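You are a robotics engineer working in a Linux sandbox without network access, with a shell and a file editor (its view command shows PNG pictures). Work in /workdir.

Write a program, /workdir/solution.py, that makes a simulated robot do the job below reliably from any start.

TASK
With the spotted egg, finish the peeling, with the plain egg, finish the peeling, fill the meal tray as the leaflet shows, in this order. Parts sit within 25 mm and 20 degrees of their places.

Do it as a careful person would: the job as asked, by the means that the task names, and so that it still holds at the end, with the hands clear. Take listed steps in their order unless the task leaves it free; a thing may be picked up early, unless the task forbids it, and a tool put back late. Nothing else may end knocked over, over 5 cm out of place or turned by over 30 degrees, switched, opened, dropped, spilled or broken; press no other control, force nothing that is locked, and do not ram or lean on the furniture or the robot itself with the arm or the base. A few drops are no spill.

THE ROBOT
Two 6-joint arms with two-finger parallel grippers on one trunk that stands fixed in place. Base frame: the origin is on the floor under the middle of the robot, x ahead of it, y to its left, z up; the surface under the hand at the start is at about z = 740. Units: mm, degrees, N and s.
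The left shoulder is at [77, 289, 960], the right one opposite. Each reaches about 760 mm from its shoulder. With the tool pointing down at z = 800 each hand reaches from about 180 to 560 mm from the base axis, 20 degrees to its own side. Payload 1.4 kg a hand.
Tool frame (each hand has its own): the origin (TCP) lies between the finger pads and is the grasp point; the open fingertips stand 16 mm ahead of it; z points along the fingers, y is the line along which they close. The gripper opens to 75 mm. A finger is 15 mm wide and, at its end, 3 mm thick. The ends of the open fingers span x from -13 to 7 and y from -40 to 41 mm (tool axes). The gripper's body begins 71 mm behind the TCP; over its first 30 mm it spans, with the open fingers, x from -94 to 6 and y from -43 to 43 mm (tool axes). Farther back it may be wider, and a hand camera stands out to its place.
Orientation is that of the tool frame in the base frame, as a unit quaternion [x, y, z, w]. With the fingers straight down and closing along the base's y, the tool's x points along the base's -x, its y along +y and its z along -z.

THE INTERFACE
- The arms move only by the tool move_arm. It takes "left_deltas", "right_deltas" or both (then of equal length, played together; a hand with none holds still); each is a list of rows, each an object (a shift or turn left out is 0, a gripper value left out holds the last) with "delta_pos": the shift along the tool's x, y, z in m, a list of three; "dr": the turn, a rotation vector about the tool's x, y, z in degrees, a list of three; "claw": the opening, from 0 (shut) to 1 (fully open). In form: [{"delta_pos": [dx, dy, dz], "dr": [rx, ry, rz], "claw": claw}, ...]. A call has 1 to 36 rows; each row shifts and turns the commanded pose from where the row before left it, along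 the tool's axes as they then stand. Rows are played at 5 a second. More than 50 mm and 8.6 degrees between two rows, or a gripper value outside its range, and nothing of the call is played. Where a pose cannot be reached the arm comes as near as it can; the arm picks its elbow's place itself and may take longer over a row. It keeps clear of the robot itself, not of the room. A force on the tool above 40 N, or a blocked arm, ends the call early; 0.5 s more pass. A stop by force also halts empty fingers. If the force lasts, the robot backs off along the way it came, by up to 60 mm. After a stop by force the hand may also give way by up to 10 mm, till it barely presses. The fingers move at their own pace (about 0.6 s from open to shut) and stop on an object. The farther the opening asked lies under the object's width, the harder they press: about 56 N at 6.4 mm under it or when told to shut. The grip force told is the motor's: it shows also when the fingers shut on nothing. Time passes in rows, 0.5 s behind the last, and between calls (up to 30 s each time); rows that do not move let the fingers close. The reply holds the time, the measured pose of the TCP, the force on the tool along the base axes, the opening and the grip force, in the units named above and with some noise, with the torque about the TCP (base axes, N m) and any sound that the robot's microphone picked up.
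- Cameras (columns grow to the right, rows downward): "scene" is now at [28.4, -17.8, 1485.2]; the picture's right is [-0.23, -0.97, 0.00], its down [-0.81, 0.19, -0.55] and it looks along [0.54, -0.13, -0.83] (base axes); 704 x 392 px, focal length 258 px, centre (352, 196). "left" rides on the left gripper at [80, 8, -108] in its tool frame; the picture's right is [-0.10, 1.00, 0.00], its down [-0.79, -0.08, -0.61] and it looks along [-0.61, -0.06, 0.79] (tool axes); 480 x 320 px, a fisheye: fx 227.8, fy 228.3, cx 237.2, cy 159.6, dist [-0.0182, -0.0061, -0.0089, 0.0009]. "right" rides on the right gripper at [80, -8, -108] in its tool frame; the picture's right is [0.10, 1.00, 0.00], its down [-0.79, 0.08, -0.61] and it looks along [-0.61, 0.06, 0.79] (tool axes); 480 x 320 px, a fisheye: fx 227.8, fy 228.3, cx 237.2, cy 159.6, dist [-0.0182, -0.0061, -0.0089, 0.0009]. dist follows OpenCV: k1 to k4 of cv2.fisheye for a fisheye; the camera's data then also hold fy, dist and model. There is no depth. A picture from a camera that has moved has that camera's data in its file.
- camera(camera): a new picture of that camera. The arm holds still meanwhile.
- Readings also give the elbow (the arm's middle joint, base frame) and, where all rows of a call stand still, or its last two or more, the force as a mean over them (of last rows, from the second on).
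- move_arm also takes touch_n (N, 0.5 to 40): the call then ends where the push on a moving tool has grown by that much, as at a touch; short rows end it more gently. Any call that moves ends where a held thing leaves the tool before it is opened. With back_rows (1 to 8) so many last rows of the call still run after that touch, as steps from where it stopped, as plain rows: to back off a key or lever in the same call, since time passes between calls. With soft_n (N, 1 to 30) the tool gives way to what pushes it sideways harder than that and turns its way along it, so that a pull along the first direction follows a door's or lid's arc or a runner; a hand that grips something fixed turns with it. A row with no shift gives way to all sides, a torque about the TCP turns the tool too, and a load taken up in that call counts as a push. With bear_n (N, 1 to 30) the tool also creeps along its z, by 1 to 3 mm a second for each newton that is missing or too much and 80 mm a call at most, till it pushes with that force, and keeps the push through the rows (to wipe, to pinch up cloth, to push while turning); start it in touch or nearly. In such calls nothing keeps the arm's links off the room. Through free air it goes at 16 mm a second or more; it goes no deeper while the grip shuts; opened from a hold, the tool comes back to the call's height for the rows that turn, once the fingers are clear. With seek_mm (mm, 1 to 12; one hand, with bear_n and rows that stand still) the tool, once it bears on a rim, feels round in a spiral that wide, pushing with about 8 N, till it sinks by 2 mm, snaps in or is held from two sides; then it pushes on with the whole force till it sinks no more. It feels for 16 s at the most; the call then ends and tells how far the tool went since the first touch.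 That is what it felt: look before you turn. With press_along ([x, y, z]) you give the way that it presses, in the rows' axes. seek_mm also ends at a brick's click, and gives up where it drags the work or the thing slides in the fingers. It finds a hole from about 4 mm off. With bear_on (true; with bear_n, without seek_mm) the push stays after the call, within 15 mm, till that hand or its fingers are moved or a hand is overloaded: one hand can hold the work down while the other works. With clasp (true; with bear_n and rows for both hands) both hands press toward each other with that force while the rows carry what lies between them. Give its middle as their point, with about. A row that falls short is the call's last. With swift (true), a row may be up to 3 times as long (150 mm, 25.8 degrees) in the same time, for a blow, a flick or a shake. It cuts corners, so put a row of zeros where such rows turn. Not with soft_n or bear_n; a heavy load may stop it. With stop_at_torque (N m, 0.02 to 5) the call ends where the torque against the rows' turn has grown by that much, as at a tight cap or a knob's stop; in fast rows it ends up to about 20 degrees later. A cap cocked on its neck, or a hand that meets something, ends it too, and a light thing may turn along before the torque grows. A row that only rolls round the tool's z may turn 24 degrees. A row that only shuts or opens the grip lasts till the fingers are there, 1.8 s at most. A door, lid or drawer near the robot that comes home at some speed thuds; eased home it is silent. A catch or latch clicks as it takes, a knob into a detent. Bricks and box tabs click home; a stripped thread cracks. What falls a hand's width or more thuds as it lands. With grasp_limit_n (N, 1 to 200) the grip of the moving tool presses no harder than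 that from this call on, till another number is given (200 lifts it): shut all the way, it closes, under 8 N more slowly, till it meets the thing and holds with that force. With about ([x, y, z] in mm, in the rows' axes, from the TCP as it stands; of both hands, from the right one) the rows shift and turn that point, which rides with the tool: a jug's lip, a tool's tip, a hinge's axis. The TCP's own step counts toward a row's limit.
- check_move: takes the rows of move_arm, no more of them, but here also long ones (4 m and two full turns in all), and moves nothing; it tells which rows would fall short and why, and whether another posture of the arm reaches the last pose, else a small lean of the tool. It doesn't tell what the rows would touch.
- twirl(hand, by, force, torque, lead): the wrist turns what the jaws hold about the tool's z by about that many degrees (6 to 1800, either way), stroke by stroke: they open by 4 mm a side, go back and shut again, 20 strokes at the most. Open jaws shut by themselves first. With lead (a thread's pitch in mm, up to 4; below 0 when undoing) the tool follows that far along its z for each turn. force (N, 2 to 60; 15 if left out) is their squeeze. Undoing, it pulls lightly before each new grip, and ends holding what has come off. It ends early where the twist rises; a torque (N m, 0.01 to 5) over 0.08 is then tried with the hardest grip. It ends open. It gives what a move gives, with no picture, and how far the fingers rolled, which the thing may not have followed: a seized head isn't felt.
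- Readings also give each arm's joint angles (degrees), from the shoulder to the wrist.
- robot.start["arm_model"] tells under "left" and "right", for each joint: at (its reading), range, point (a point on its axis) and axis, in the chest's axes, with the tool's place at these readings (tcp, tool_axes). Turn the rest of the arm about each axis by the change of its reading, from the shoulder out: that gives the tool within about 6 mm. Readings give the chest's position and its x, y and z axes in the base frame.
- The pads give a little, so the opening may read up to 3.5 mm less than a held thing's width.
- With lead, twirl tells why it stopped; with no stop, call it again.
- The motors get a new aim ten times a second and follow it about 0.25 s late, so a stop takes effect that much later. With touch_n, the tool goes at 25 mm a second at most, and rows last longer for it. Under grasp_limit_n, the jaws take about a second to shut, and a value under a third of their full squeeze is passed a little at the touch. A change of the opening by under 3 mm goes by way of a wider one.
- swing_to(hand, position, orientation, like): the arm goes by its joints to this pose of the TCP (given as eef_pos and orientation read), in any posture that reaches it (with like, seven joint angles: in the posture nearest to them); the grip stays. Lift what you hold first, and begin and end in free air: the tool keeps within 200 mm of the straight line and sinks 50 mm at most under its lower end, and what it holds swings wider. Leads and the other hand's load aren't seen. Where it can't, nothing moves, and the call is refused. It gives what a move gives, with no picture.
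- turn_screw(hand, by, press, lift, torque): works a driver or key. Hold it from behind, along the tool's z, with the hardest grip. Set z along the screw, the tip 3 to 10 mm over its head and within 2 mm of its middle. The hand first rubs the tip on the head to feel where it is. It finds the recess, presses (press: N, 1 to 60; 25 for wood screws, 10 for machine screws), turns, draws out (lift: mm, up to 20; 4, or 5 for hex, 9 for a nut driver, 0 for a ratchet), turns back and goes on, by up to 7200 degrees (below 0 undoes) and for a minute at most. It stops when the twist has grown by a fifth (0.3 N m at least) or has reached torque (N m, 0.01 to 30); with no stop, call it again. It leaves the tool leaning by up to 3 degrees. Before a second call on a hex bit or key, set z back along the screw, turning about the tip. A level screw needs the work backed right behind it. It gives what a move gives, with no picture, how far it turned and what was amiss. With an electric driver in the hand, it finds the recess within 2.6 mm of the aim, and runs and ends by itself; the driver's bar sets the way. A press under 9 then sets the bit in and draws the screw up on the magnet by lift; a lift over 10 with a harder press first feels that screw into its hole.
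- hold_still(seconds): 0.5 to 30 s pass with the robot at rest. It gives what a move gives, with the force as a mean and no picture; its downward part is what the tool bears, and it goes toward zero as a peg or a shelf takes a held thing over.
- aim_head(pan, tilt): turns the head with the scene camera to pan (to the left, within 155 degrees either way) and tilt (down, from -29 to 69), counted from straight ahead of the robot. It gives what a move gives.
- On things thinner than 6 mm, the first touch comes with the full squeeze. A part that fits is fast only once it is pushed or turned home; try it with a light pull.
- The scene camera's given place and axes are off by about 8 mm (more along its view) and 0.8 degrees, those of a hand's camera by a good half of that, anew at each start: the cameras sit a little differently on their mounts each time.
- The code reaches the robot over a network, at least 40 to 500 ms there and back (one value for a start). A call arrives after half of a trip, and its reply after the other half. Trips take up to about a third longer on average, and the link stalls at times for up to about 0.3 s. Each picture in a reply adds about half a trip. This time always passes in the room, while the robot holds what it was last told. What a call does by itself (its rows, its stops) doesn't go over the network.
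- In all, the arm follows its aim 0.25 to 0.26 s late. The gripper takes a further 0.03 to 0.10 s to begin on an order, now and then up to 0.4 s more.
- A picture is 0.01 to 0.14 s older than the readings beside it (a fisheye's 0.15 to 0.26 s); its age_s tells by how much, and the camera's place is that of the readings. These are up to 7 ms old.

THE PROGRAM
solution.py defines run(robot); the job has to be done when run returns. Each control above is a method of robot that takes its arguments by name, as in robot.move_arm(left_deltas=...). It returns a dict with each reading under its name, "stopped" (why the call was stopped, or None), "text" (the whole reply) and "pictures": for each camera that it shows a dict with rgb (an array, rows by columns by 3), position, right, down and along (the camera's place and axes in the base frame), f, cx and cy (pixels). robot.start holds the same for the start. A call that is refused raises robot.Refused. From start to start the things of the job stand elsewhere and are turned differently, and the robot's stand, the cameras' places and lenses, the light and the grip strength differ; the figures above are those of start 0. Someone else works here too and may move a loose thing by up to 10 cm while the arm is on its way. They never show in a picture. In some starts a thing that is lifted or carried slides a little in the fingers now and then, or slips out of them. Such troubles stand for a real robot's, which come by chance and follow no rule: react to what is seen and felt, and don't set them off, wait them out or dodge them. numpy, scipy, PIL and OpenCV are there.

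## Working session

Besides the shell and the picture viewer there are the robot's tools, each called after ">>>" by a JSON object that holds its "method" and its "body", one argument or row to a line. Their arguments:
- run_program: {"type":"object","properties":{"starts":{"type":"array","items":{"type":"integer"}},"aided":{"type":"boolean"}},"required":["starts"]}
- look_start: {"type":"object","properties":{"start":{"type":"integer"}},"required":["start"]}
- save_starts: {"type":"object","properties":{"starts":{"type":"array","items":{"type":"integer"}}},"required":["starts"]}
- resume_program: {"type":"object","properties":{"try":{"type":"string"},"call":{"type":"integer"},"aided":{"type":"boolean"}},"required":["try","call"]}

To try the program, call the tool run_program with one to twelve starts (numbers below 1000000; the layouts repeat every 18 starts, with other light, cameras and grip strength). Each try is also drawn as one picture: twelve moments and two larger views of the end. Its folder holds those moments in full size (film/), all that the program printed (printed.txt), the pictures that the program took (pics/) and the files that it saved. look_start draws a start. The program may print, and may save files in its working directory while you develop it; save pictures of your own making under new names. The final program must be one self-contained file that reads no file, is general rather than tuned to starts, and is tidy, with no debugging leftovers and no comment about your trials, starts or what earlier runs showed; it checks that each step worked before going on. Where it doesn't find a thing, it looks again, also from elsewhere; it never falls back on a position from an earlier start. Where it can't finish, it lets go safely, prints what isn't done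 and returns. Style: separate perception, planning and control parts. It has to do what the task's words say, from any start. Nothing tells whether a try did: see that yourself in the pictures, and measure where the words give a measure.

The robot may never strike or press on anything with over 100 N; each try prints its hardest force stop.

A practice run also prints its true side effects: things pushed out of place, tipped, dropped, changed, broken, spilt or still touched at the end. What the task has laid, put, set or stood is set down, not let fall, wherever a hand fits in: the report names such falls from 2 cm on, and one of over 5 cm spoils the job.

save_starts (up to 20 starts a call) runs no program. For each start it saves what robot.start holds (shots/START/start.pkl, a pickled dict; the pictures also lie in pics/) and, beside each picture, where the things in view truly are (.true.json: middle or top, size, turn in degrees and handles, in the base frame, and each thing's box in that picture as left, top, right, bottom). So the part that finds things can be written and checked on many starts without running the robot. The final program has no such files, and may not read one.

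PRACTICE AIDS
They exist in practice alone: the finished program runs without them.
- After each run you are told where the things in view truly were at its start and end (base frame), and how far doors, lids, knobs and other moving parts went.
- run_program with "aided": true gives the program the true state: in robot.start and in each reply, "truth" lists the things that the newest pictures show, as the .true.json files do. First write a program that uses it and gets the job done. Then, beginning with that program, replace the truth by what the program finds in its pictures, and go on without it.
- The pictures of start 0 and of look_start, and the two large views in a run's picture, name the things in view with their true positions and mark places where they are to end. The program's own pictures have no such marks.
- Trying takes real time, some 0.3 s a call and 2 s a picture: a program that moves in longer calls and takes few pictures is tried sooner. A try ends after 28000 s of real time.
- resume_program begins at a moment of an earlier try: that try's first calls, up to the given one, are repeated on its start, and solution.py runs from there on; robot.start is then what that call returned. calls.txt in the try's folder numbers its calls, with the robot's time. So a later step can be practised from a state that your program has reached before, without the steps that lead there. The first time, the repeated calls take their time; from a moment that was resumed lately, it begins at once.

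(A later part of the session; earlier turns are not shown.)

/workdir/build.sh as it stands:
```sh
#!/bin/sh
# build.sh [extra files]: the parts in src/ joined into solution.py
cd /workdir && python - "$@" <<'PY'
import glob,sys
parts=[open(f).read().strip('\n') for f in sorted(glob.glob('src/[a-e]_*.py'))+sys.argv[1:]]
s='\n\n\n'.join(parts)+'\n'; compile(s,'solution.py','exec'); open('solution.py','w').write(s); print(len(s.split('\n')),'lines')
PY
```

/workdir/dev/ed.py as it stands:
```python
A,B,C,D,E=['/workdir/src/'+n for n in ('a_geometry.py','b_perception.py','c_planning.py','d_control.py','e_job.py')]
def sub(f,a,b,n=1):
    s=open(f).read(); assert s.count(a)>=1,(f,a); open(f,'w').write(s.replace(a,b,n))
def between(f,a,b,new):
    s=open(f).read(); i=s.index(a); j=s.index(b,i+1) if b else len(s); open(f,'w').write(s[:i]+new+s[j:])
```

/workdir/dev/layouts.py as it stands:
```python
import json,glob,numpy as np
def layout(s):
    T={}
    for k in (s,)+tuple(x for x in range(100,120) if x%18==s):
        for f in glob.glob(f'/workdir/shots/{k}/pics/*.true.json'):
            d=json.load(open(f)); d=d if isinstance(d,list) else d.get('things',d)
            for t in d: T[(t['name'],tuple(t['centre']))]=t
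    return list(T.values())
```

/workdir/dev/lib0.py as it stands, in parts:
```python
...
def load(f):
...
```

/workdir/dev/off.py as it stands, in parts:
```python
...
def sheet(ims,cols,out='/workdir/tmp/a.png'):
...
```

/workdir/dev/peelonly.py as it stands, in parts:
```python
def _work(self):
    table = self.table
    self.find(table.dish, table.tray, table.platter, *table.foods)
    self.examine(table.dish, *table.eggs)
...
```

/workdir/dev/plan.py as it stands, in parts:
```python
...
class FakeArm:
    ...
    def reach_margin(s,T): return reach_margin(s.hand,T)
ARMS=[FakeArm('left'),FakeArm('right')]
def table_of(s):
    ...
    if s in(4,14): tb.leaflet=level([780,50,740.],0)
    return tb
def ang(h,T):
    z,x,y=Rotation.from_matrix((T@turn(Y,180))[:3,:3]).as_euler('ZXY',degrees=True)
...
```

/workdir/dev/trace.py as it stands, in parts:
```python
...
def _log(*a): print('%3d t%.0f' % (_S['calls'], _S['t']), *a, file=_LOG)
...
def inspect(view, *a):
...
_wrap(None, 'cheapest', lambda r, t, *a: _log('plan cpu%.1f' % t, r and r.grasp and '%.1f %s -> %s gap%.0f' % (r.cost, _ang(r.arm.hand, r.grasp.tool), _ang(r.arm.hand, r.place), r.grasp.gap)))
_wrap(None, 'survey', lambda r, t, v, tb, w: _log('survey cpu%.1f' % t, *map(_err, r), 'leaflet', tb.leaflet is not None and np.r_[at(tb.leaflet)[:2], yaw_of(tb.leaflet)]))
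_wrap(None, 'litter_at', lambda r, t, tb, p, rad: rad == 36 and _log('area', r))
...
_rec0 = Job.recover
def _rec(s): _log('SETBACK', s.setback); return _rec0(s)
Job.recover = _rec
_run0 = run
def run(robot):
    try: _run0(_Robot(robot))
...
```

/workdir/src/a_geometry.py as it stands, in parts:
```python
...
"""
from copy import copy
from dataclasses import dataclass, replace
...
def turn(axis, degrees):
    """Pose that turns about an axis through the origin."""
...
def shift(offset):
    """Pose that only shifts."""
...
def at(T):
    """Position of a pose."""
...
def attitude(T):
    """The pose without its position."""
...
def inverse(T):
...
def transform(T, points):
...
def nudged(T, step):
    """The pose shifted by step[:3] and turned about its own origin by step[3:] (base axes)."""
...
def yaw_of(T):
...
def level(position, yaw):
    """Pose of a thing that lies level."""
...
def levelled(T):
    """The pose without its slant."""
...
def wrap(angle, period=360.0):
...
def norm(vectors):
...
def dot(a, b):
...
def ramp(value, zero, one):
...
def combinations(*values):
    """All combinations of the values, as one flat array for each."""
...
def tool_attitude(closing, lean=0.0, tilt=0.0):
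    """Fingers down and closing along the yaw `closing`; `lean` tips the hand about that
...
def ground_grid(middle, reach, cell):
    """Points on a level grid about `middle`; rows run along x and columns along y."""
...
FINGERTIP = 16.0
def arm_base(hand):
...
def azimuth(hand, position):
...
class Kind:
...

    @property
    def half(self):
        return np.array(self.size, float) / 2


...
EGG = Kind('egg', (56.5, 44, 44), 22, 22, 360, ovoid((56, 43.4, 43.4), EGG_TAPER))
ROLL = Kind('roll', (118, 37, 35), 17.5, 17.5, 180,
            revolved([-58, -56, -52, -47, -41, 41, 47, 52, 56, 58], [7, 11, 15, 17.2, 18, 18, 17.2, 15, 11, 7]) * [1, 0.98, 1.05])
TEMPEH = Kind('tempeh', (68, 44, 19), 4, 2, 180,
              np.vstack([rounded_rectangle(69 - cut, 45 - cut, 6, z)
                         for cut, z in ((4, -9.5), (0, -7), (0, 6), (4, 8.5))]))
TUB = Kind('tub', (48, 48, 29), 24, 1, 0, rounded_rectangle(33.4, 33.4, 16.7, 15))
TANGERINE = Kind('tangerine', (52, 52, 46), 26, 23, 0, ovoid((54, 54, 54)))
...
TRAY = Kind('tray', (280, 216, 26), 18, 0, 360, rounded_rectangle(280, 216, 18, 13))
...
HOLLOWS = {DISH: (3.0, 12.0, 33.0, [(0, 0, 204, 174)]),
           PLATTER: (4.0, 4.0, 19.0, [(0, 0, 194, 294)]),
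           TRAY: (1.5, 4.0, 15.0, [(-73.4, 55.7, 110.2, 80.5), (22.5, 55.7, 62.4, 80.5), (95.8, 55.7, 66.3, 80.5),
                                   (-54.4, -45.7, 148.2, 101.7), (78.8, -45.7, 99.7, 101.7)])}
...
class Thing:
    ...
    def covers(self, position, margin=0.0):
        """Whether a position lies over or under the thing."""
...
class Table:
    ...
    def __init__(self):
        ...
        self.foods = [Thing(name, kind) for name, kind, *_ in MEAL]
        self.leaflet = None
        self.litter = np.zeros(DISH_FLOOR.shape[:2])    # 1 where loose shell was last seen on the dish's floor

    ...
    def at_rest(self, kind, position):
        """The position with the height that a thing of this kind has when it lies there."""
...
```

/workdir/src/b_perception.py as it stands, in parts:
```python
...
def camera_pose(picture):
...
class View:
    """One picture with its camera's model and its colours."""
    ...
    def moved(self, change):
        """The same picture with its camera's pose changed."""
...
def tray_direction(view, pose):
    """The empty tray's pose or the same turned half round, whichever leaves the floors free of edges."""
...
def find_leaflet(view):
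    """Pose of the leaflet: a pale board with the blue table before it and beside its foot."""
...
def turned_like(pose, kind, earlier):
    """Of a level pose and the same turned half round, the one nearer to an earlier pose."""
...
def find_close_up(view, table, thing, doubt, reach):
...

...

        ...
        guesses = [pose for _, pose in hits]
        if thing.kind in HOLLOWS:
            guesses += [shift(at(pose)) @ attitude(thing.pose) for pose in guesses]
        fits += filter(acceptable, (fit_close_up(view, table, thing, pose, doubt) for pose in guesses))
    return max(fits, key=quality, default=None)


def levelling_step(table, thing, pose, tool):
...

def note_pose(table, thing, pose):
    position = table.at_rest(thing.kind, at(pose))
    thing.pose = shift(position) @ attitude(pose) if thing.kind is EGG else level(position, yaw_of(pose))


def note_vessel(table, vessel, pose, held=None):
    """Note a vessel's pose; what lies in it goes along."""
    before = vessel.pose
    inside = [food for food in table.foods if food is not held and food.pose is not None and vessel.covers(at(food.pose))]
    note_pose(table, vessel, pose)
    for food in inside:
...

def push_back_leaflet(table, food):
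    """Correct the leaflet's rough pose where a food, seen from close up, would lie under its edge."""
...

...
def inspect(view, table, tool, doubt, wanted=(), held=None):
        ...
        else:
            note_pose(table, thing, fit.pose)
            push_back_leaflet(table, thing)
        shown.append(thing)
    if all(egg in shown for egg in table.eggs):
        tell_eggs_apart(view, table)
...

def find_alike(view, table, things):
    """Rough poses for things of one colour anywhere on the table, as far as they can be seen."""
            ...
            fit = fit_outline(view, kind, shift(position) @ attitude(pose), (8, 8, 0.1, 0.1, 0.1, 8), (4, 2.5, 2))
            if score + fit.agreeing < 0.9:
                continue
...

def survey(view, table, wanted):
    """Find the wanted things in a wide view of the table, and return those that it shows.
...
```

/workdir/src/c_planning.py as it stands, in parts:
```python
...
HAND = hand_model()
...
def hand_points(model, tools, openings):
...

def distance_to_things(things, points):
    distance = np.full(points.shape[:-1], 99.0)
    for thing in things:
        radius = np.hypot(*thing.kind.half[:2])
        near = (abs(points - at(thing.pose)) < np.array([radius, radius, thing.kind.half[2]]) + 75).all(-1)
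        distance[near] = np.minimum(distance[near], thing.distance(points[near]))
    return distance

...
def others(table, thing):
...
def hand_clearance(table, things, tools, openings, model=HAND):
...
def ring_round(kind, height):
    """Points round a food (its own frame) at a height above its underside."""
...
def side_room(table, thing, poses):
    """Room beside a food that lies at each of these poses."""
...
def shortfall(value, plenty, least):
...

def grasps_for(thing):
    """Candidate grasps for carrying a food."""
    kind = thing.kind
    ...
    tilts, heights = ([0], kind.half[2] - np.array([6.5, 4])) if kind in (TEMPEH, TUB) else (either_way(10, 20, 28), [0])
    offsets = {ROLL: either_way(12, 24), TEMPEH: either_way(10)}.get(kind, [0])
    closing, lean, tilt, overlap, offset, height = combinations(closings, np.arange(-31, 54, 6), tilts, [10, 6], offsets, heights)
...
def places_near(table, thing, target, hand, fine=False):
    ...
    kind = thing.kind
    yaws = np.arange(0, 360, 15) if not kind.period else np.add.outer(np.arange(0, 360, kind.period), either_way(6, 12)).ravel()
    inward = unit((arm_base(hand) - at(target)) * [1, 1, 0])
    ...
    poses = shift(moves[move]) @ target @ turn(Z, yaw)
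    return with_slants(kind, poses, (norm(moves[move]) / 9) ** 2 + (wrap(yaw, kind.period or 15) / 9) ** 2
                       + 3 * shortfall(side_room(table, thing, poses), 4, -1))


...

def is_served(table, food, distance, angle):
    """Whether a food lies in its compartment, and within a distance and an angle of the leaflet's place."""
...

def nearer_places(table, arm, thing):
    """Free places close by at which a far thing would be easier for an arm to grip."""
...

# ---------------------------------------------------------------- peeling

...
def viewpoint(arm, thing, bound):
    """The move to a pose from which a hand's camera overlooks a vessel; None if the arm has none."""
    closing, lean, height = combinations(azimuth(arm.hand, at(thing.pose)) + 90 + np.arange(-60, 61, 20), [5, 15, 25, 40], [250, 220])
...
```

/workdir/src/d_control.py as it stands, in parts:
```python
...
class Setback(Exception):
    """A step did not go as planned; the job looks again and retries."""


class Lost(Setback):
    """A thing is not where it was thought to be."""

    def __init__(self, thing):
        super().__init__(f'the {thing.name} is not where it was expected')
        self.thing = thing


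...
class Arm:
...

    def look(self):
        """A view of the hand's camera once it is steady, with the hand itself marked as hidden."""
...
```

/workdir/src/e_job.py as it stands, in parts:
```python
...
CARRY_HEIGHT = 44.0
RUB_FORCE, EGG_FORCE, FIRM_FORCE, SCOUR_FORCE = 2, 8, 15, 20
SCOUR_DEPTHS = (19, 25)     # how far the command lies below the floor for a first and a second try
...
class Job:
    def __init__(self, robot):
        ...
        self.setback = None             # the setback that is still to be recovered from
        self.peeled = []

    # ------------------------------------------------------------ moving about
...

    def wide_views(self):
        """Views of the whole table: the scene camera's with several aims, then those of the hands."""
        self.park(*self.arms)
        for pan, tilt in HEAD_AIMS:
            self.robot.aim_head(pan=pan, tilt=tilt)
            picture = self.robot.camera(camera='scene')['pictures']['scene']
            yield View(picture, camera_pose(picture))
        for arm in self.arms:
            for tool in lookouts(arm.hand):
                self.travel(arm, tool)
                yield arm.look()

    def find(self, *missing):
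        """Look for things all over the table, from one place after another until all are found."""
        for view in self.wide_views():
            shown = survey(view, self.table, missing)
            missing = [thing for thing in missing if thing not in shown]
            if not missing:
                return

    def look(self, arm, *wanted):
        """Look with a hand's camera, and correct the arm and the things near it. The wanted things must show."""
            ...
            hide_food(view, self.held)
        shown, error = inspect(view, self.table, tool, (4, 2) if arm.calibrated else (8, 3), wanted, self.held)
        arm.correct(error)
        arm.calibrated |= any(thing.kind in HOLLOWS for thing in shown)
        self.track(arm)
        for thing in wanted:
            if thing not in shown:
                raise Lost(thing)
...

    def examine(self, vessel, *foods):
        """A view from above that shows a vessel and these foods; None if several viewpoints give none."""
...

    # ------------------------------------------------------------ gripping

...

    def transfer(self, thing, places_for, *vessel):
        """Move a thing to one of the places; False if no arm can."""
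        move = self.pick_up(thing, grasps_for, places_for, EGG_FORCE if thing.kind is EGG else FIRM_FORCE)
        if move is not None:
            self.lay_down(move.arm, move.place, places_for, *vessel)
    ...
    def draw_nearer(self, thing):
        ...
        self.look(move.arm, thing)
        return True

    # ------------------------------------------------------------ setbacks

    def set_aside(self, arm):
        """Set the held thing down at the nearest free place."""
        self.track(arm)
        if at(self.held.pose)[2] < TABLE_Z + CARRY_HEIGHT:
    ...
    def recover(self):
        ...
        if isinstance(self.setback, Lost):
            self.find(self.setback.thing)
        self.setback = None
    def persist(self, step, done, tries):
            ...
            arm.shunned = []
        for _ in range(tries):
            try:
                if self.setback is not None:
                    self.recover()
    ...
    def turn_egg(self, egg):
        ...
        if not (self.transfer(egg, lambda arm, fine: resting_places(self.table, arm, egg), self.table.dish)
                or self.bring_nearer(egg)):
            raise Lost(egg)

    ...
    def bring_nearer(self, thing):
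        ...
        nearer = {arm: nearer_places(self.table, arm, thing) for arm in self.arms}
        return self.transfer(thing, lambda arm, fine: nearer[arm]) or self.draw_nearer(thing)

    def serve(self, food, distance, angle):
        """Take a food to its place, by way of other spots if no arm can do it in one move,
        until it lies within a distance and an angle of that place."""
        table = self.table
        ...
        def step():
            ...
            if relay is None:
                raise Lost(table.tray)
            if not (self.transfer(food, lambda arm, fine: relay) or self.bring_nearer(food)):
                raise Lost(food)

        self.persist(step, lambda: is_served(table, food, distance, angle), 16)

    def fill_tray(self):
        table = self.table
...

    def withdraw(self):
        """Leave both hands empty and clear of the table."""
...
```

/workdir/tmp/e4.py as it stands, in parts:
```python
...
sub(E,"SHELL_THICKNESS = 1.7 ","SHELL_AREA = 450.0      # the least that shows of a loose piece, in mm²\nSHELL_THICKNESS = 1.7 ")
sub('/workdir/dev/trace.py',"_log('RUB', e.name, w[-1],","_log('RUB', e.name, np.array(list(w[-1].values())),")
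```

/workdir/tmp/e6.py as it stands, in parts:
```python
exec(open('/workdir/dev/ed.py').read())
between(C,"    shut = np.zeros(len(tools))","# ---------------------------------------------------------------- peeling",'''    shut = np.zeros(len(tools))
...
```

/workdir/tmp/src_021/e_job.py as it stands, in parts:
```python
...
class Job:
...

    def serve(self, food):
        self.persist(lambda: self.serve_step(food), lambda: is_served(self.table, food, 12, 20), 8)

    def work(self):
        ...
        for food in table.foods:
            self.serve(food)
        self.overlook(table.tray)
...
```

```bash
cd /workdir && cat > tmp/edit.py <<'EOF'
exec(open('/workdir/dev/ed.py').read())
# ---- perception
between(B,'def note_pose(table','def push_back_leaflet','''def note_pose(table, thing, pose):
    """Note where a thing has been seen to rest; what lies in a vessel goes along with it."""
    before, position = thing.pose, table.at_rest(thing.kind, at(pose))
    inside = [food for food in table.foods if thing in table.vessels and food.pose is not None and thing.covers(at(food.pose))]
    thing.pose = shift(position) @ attitude(pose) if thing.kind is EGG else level(position, yaw_of(pose))
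    for food in inside:
        food.pose = thing.pose @ inverse(before) @ food.pose


''')
sub(B,'''        if thing.kind in HOLLOWS:
            note_vessel(table, thing, fit.pose, held)
        else:
            note_pose(table, thing, fit.pose)
            push_back_leaflet(table, thing)
''','''        note_pose(table, thing, fit.pose)
        if thing.kind not in HOLLOWS:
            push_back_leaflet(table, thing)
''')
sub(B,'def find_alike(view, table, things):','def find_alike(view, table, things, ruled_out):')
sub(B,'if score + fit.agreeing < 0.9:','if score + fit.agreeing < 0.9 or any(norm(position - other) < 36 for other in ruled_out):')
between(B,'def survey(view',None,'''def survey(view, table, wanted, ruled_out=()):
    """Find the wanted things in a wide view of the table, though not at the positions ruled out,
    and return those that it shows. A pose known from close up is kept unless the thing has clearly moved."""
    if table.leaflet is None:
        table.leaflet = find_leaflet(view)
    shown = []
    for group in ([table.dish], [table.tray], [table.platter], *([food for food in table.foods if food.kind in kinds]
                  for kinds in ((ROLL,), (TUB,), (EGG, TEMPEH, TANGERINE)))):
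        poses = find_alike(view, table, group, ruled_out) if set(group) & set(wanted) else {}
        for thing in (thing for thing in poses if thing in wanted):
            shown.append(thing)
            pose = tray_direction(view, poses[thing]) if thing.pose is None and thing.kind is TRAY else poses[thing]
            if thing.pose is None or norm((at(pose) - at(thing.pose))[:2]) > 35:
                note_pose(table, thing, turned_like(pose, thing.kind, thing.pose))
    return shown
''')

# ---- planning
sub(C,'''def distance_to_things(things, points):
    distance = np.full(points.shape[:-1], 99.0)
''','''def distance_to_things(things, points):
    """Distance to the nearest of the things. A food makes way for a light push, so reaching into one counts for less."""
    distance = np.full(points.shape[:-1], 99.0)
''')
sub(C,'''        distance[near] = np.minimum(distance[near], thing.distance(points[near]))
''','''        gap = thing.distance(points[near])
        distance[near] = np.minimum(distance[near], gap if thing.kind in HOLLOWS else np.maximum(gap, gap / 6))
''')
sub(C,'''def grasps_for(thing):
    """Candidate grasps for carrying a food."""''','''def grasps_for(thing, by_the_end=False):
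    """Candidate grasps for carrying a food; for a short way, a long one may be taken by its end."""''')
sub(C,"offsets = {ROLL: either_way(12, 24), TEMPEH: either_way(10)}.get(kind, [0])",
      "offsets = either_way(*{ROLL: (12, 24, 34, 42), TEMPEH: (10, 20)}.get(kind, ()))\n    offsets = [offset for offset in offsets if by_the_end or abs(offset) < 0.21 * kind.size[0]]")
sub(C,"np.add.outer(np.arange(0, 360, kind.period), either_way(6, 12))","np.add.outer(np.arange(0, 360, kind.period), either_way(4, 8))")
sub(C,'''    return with_slants(kind, poses, (norm(moves[move]) / 9) ** 2 + (wrap(yaw, kind.period or 15) / 9) ** 2
                       + 3 * shortfall(side_room(table, thing, poses), 4, -1))
''','''    twins = [replace(food, pose=meal_place(table, food)) for food in others(table, thing) if food.kind is kind]
    left_for_twin = distance_to_things(twins, transform(poses, ring_round(kind, kind.half[2]))).min(-1)
    return with_slants(kind, poses, (norm(moves[move]) / 9) ** 2 + (wrap(yaw, kind.period or 15) / 7) ** 2
                       + 3 * shortfall(side_room(table, thing, poses), 4, -1) + 4 * ramp(left_for_twin, 10, 0) ** 2)
''')
between(C,'def nearer_places(','# ---------------------------------------------------------------- peeling','''# ---------------------------------------------------------------- far things

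DRAG_RADIUS = 35.0      # the farther from its middle than this a thing is drawn, the more it turns instead of sliding


def strain(arm, kind, poses):
    """How hard a thing is to reach: its distance from the arm, and more if a long one lies crosswise."""
    across = np.sin(np.radians(yaw_of(poses) - azimuth(arm.hand, at(poses)))) ** 2
    return norm((at(poses) - arm_base(arm.hand))[..., :2]) + 120 * across * (kind.period == 180)


def nearer_places(table, arm, thing):
    """Free places close by at which a far thing would be easier for an arm to grip."""
    def cost_of(poses):
        gain = strain(arm, thing.kind, thing.pose) - strain(arm, thing.kind, poses)
        return 6 * shortfall(gain, 130, 15) + norm(at(poses) - at(thing.pose)) / 60

    yaws = yaw_of(thing.pose) + np.arange(-90, 91, 15)
    return with_slants(thing.kind, *free_places(table, thing, ground_grid(at(thing.pose), 220, 18), yaws, cost_of, 300))


def drawn(thing, offsets, strokes):
    """The poses that a thing takes when the points that lie at offsets along it are drawn by strokes."""
    swing = np.outer(offsets, levelled(thing.pose)[:3, 1])
    angles = dot(swing, strokes) / (DRAG_RADIUS ** 2 + offsets ** 2)
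    return nudged(thing.pose, np.c_[strokes - swing * angles[:, None], np.outer(np.degrees(angles), Z)])


def pressing_poses(table, arm, thing, offset):
    """Tool poses that lay the shut fingers flat on top of a thing, at an offset along it, and their costs."""
    point = at(thing.pose @ shift(offset * X))
    heading, pitch, roll, past = combinations(azimuth(arm.hand, point) + np.array(either_way(10, 20)),
                                              np.arange(36, 70, 4), [-90, -75, 75, 90], [18, 12, 6])
    tools = (shift(point + turn(Z, heading)[:, :3, 0] * past[:, None] + (thing.kind.half[2] + 25) * Z)
             @ tool_attitude(heading + 90, pitch) @ turn(Z, roll) @ shift(-FINGERTIP * Z))
    for _ in range(5):
        gaps = thing.distance(hand_points(HAND[HAND[:, 2] > -20], tools, np.zeros(len(tools)))).min(-1)
        tools = shift(-np.outer(gaps, Z)) @ tools
    costs = (3 * shortfall(arm.reach_margin(tools), 8, 1.5) + ((heading - heading.mean()) / 20) ** 2
             + ((18 - past) / 8) ** 2 + abs(abs(roll) - 90) / 40 + abs(pitch - 52) / 30 + 2 * habit_cost(arm, tools))
    best = np.argsort(costs)[:min(120, np.isfinite(costs).sum())]
    return tools[best], costs[best]


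def plan_draw(table, arm, thing, bound=np.inf):
    """The move that presses the fingers on a far thing and draws it so that it gets easier to reach; or None."""
    def crowding(tools):
        return 4 * shortfall(hand_clearance(table, others(table, thing), shift(-3 * Z) @ tools, np.zeros(len(tools))), 10, 1)

    aside, length = combinations(either_way(20, 40, 60, 80), [15, 26, 38])
    strokes = -length[:, None] * turn(Z, azimuth(arm.hand, at(thing.pose)) + aside)[:, :3, 0]
    least_room, move = min(0, side_room(table, thing, thing.pose[None])[0] - 0.2), None
    for offset in either_way(*{ROLL: (20, 38), TEMPEH: (20,)}.get(thing.kind, ())):
        tools, costs = pressing_poses(table, arm, thing, offset)
        if not len(tools):
            continue
        costs = costs + crowding(tools)
        ends = drawn(thing, np.full(len(strokes), offset), strokes)
        worth = (10 * shortfall(strain(arm, thing.kind, thing.pose) - strain(arm, thing.kind, ends), 80, 2)
                 + 3 * shortfall(side_room(table, thing, ends), 20, least_room))
        for k in np.argsort(worth):
            if worth[k] + costs.min() >= bound:
                break
            total = worth[k] + costs + crowding(shift(strokes[k]) @ tools)
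            if total.min() < bound:
                tool, bound = tools[total.argmin()], total.min()
                move = Move(arm, Grasps(tool, 0.0, 0.0, bound), shift(strokes[k]) @ tool, bound)
    return move


''')
sub(C,'def pressing_poses(table, arm,','def pressing_poses(arm,'); sub(C,'pressing_poses(table, arm, thing, offset)','pressing_poses(arm, thing, offset)')
sub(C,'camera overlooks a vessel','camera overlooks a thing')

# ---- control
sub(D,'''    """A step did not go as planned; the job looks again and retries."""
''','''    """A step did not go as planned; the job looks again and retries."""
    tries_used = 1
''')
sub(D,'''    def __init__(self, thing):
        super().__init__(f'the {thing.name} is not where it was expected')
        self.thing = thing
''','''    reason = 'is not where it was expected'

    def __init__(self, thing):
        super().__init__(f'the {thing.name} {self.reason}')
        self.thing = thing


class Stuck(Lost):
    """No move can be planned with a thing where it is thought to be; another look seldom helps."""
    reason = 'leaves no way to go on'
    tries_used = 7
''')
sub(D,'''thought to be."""

    reason''','''thought to be."""
    reason''')

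# ---- job
sub(E,'RUB_FORCE, EGG_FORCE, FIRM_FORCE, SCOUR_FORCE = 2, 8, 15, 20','RUB_FORCE, EGG_FORCE, FIRM_FORCE, SCOUR_FORCE, END_FORCE = 2, 8, 15, 20, 30')
sub(E,"        self.peeled = []\n","        self.shown = []                 # the things that the last look showed\n        self.peeled = []\n")
between(E,'    def wide_views','    def look(self','''    def wide_views(self):
        """Views of the whole table: the scene camera's with several aims, then those of the hands."""
        for pan, tilt in HEAD_AIMS:
            self.park(*self.arms)
            self.robot.aim_head(pan=pan, tilt=tilt)
            picture = self.robot.camera(camera='scene')['pictures']['scene']
            yield View(picture, camera_pose(picture))
        for arm in self.arms:
            for tool in lookouts(arm.hand):
                self.travel(arm, tool)
                yield arm.look()

    def find_all(self):
        """Look over the table, from one place after another, until everything has been seen."""
        table = self.table
        for view in self.wide_views():
            survey(view, table, [thing for thing in table.everything if thing.pose is None])
            if table.things == table.everything:
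                return

''')
sub(E,'''        shown, error = inspect(view''','''        self.shown, error = inspect(view''')
sub(E,"for thing in shown)","for thing in self.shown)"); sub(E,"if thing not in shown:","if thing not in self.shown:")
between(E,'    def examine(','    # ------------------------------------------------------------ gripping','''    def overlook(self, thing, *more):
        """A view from above that shows a thing, and maybe more."""
        require(thing, *more)
        move = cheapest(self.arms, lambda arm, bound: viewpoint(arm, thing, bound))
        if move is None:
            raise Setback(f'the {thing.name} is out of reach')
        self.travel(move.arm, move.place)
        return self.look(move.arm, thing, *more)

    def examine(self, *things):
        """Like overlook, from other sides if need be; None if no view shows the things."""
        views = []
        return views[0] if self.persist(lambda: views.append(self.overlook(*things)), lambda: views, 4) else None

    def seek(self, thing):
        """Look for a lost thing where it last was, then wherever a wide view shows one like it."""
        def is_there():
            with suppress(Setback):
                self.overlook(thing)
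                return True

        last, ruled_out = thing.pose, []
        if is_there():
            return
        for view in self.wide_views():
            if not survey(view, self.table, [thing], ruled_out):
                continue
            if thing.pose is last or is_there():
                return
            ruled_out.append(at(thing.pose))
            if last is None:
                thing.pose = None
            else:
                note_pose(self.table, thing, last)
                last = thing.pose

''')
sub(E,'''    def transfer(self, thing, places_for, *vessel):
        """Move a thing to one of the places; False if no arm can."""
        move = self.pick_up(thing, grasps_for, places_for, EGG_FORCE if thing.kind is EGG else FIRM_FORCE)
''','''    def transfer(self, thing, places_for, *vessel, by_the_end=False):
        """Move a thing to one of the places; False if no arm can."""
        force = EGG_FORCE if thing.kind is EGG else END_FORCE if by_the_end else FIRM_FORCE
        move = self.pick_up(thing, lambda thing: grasps_for(thing, by_the_end), places_for, force)
''')
sub(E,"self.find(self.setback.thing)","self.seek(self.setback.thing)")
sub(E,'''        for _ in range(tries):
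            try:
''','''        while tries > 0:
            try:
''')
sub(E,'''                    return True
            except Setback as setback:
                print('Setback:', setback)
                self.setback = setback
''','''                    return True
                tries -= 1
            except Setback as setback:
                print('Setback:', setback)
                self.setback = setback
                tries -= setback.tries_used
''')
sub(E,'''                or self.bring_nearer(egg)):
            raise Lost(egg)''','''                or self.bring_nearer(egg)):
            raise Stuck(egg)''')
sub(E,"return self.transfer(thing, lambda arm, fine: nearer[arm]) or","return self.transfer(thing, lambda arm, fine: nearer[arm], by_the_end=thing.kind.period == 180) or")
sub(E,"raise Lost(table.tray)","raise Stuck(table.tray)"); sub(E,"raise Lost(food)","raise Stuck(food)")
sub(E,"is_served(table, food, distance, angle), 16)","is_served(table, food, distance, angle), 20)")
between(E,'    def fill_tray(self):','    def withdraw','''    def check_tray(self):
        """Look at each food from above; returns those that don't lie well within the bounds of their places."""
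        table = self.table
        unchecked = list(table.foods)
        while unchecked:
            food = unchecked.pop(0)
            if is_served(table, food, 60, 90) and self.examine(food, table.tray) is not None:
                unchecked = [food for food in unchecked if food not in self.shown or not is_served(table, food, 15, 13)]
        return [food for food in table.foods if not is_served(table, food, 19, 16)]

    def fill_tray(self):
        table = self.table
        view = self.examine(table.tray)
        if view is None:
            return
        table.tray.pose = tray_direction(view, table.tray.pose)
        nearer_roll_first(table, self.arms)
        astray = table.foods
        for _ in range(3):
            for food in astray:
                self.serve(food, 17, 15)
            astray = self.check_tray()
            if not astray:
                return

    # ------------------------------------------------------------ from start to end

    def work(self):
        table = self.table
        self.persist(self.find_all, lambda: table.things == table.everything, 1)
        self.examine(table.dish, *table.eggs)
        if all(self.peel(egg) for egg in table.eggs):
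            self.fill_tray()

''')
sub(E,'''    def serve(self, food, distance, angle):
        """Take a food to its place, by way of other spots if no arm can do it in one move,
        until it lies within a distance and an angle of that place."""''','''    def serve(self, food):
        """Take a food to its place, by way of other spots if no arm can do it in one move."""''')
sub(E,"is_served(table, food, distance, angle)","is_served(table, food, 17, 15)"); sub(E,"self.serve(food, 17, 15)","self.serve(food)")
sub(A,"from copy import copy","from contextlib import suppress\nfrom copy import copy")
sub(A,'''    @property
    def things(self):
        return self.vessels + [food for food in self.foods if food.pose is not None]
''','''    @property
    def things(self):
        return [thing for thing in self.everything if thing.pose is not None]
''')
sub(A,"        self.leaflet = None\n","        self.everything = [self.dish, self.tray, self.platter, *self.foods]\n        self.leaflet = None\n")
sub(C,'''def nearer_places(''','''def nearer_roll_first(table, arms):
    """The rolls are alike, so let the first be the one that is easier to reach; it may lie in the other's way."""
    rolls = [food for food in table.things if food.kind is ROLL]
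    poses = sorted((roll.pose for roll in rolls), key=lambda pose: min(strain(arm, ROLL, pose) for arm in arms))
    for roll, pose in zip(rolls, poses):
        roll.pose = pose


def nearer_places(''')
T='/workdir/dev/trace.py'
sub(T,"lambda r, t, v, tb, w: _log('survey","lambda r, t, v, tb, *w: _log('survey")
sub(T,"def _rec(s): _log('SETBACK', s.setback); return _rec0(s)","""def _rec(s):
    _log('SETBACK', s.setback); _S['n'] = _S.get('n', 0) + 1
    if _S['n'] > 14: raise RuntimeError('too many setbacks')
    return _rec0(s)""")
for f in ('peelonly','serveonly'): sub('/workdir/dev/%s.py'%f,'self.find(table.dish, table.tray, table.platter, *table.foods)','self.find_all()')
EOF
python tmp/edit.py && ./build.sh dev/trace.py && cat > dev/serveplan.py <<'EOF'
# serveplan.py starts... : the filling of the tray, planned only
exec(open('/workdir/dev/plan.py').read())
def simulate(tb,foods,out):
    def transfer(f,places_for,tag,end=False):
        m=cheapest(ARMS,lambda a,b:plan_move(tb,a,f,grasps_for(f,end),places_for(a),b))
        if m:
            off=(inverse(f.pose)@m.grasp.tool)[0,3]; note_pose(tb,f,m.place@inverse(m.grasp.tool)@f.pose); out.append('%s%s%.0f%s'%(tag,m.arm.hand[0],m.cost,'@%d'%off if end else ''))
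        return m
    nearer_roll_first(tb,ARMS)
    for f in foods:
        out.append('|'+f.name[:4])
        for _ in range(12):
            if transfer(f,lambda a:places_near(tb,f,meal_place(tb,f),a.hand),''): break
            relay=relay_places(tb,ARMS,f,meal_place(tb,f))
            if relay is None: out.append('NORELAY'); break
            if transfer(f,lambda a:relay,'R') or transfer(f,lambda a:nearer_places(tb,a,f),'N',f.kind.period==180): continue
            ends=[]; d0=globals()['drawn']; m=cheapest(ARMS,lambda a,b:plan_draw(tb,a,f,b))
            if m is None: out.append('STUCK'); break
            st=at(m.place)-at(m.grasp.tool); c=hand_points(HAND[HAND[:,2]>-20],m.grasp.tool,0.); c=c[f.distance(c).argmin()]; off=transform(inverse(f.pose),c[None])[0,0]*(f.kind.period==180)
            f.pose=drawn(f,np.array([off]),st[None])[0]; out.append('D%s%.0f(%d@%d)'%(m.arm.hand[0],m.cost,norm(st),off))
        else: out.append('ENDLESS')
if sys.argv[0].endswith('serveplan.py'):
  for s in map(int,sys.argv[1:]):
    tb=table_of(s); out=[]; t=time.process_time(); simulate(tb,tb.foods,out); print(s,*out,'cpu%.0f'%(time.process_time()-t),flush=True)
EOF
(python dev/serveplan.py 0 1 2 3 4 5 6 7 8 > tmp/p1.txt 2>&1 &); timeout 570 python dev/serveplan.py 9 10 11 12 13 14 15 16 17 > tmp/p2.txt 2>&1; cat tmp/p1.txt tmp/p2.txt
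```

```text
2348 lines
0 |spot l5 |plai l5 |firs r6 |seco Dr3(37@-9) r9 |temp r4 |tub r3 |tang r4 cpu19
1 |spot l5 |plai l5 |firs r6 |seco r12 |temp Dr5(37@13) r4 |tub r3 |tang r4 cpu10
2 |spot l12 |plai l12 |firs r9 |seco r19 |temp r5 |tub Dr14(15@0) r9 |tang r3 cpu20
3 |spot l7 |plai l6 |firs r6 |seco r16 |temp r4 |tub r3 |tang r3 cpu6
4 |spot l5 |plai l5 |firs r5 |seco r12 |temp r8 |tub r6 |tang l10 cpu13
5 |spot l5 |plai l5 |firs r5 |seco r12 |temp r4 |tub r3 |tang r3 cpu6
6 |spot l5 |plai l5 |firs r6 |seco Dr4(38@-9) r11 |temp Rr7 l9 |tub r6 |tang l7 cpu22
7 |spot l7 |plai l6 |firs r6 |seco Dl3(37@-3) l14 |temp r4 |tub r5 |tang r3 cpu15
8 |spot l5 |plai l5 |firs r5 |seco Dr15(37@-27) Dr6(38@-30) Dr6(38@-24) Nr13@-49 r7 |temp Rr8 r6 |tub r7 |tang l11 cpu47
9 |spot l5 |plai l5 |firs r12 |seco r10 |temp r4 |tub r8 |tang r3 cpu4
10 |spot l5 |plai l6 |firs r5 |seco r7 |temp Dr4(38@-12) Dr3(38@-7) r5 |tub r3 |tang r3 cpu14
11 |spot l5 |plai l5 |firs r5 |seco Dr4(38@29) r10 |temp r6 |tub l4 |tang r9 cpu24
12 |spot l13 |plai l11 |firs r13 |seco Rr13 l10 |temp r6 |tub r4 |tang r3 cpu24
13 |spot l6 |plai l7 |firs r6 |seco Dr3(38@22) Dr7(37@20) Rr13 l7 |temp r4 |tub Dl6(38@0) l9 |tang r4 cpu43
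14 |spot l6 |plai l6 |firs r5 |seco Dr6(38@20) Nr16@50 r7 |temp r4 |tub r3 |tang r3 cpu21
15 |spot l6 |plai l7 |firs r6 |seco Dr3(38@-9) r9 |temp r5 |tub r6 |tang r5 cpu17
16 |spot l8 |plai l9 |firs r6 |seco r12 |temp Dr6(38@-33) r7 |tub r6 |tang r3 cpu13
17 |spot l8 |plai l10 |firs r6 |seco STUCK |temp r4 |tub r5 |tang r4 cpu19
```

```bash
cd /workdir && cat > tmp/t.py <<'EOF'
exec(open('/workdir/dev/serveplan.py').read())
tb=table_of(17); nearer_roll_first(tb,ARMS); f=tb.foods[3]; print(at(f.pose),yaw_of(f.pose),at(tb.leaflet),yaw_of(tb.leaflet))
out=[]; p=f.pose; simulate(tb,[f],out); print(out); f.pose=p
for g in tb.foods[:3]: g.pose=meal_place(tb,g); print(at(g.pose))
for a in ARMS:
  for off in (-38,-20,0,20,38):
    T,c=pressing_poses(a,f,off)
    if len(T): r=hand_clearance(tb,others(tb,f),shift(-3*Z)@T,np.zeros(len(T))); r2=hand_clearance(tb,others(tb,f),shift([-25,0,-3])@T,np.zeros(len(T))); print(a.hand,off,len(T),'%.1f %.1f'%(r.max(),r2.max()),ang(a.hand,T[r.argmax()]))
EOF
python tmp/t.py
```

```text
[708. -41. 758.] 82.0 [723.4  67.3 740. ] -13.227272727272727
['|seco', 'STUCK']
[600.4  43.9 763.5]
[597.   -5.2 763.5]
[519.2   5.9 759. ]
left -38 72 -9.0 3.9 (r738 c78 l27 t-60)
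left -20 106 -7.6 2.0 (r731 c78 l27 t-60)
left 0 120 -6.0 0.4 (r723 c68 l27 t-60)
left 20 120 -5.0 5.1 (r717 c100 l0 t-60)
left 38 120 -4.7 6.1 (r713 c-89 l0 t52)
right -38 120 -15.6 6.1 (r678 c-79 l0 t56)
right -20 120 -14.1 7.4 (r686 c-79 l0 t56)
right 0 120 -12.4 9.1 (r696 c100 l0 t-56)
right 20 120 -10.7 10.7 (r706 c100 l0 t-56)
right 38 120 -9.1 10.4 (r714 c64 l32 t-63)
```

```bash
cd /workdir && cat > tmp/edit.py <<'EOF'
exec(open('/workdir/dev/ed.py').read())
sub('/workdir/dev/plan.py',"    return tb\n","    for f in tb.foods*2: push_back_leaflet(tb,f)\n    return tb\n")
EOF
python tmp/edit.py; python dev/serveplan.py 17; python - <<'EOF'
exec(open('/workdir/dev/plan.py').read())
import glob
for s in (17,107): 
    print([ (t['name'],t['centre'],t.get('yaw')) for f in glob.glob(f'/workdir/shots/{s}/pics/*scene.true.json') for t in (lambda d:d if isinstance(d,list) else d.get('things',d))(json.load(open(f))) if 'leaf' in t['name'] or 'roll' in t['name']])
sheet([cv2.imread(glob.glob(f'/workdir/shots/{s}/pics/*scene.png')[0])[20:260,150:560] for s in (17,107,8)],3)
EOF
```

```text
17 |spot l8 |plai l10 |firs r6 |seco Dr4(38@-26) Dr8(37@36) r14 |temp r4 |tub r5 |tang r4 cpu27
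[('rice cake roll', [514.0, -480.0, 758.0], -177.0), ('rice cake roll', [708.0, -41.0, 758.0], 82.0)]
[('rice cake roll', [514.0, -480.0, 758.0], -177.0), ('rice cake roll', [708.0, -41.0, 758.0], 82.0)]
```

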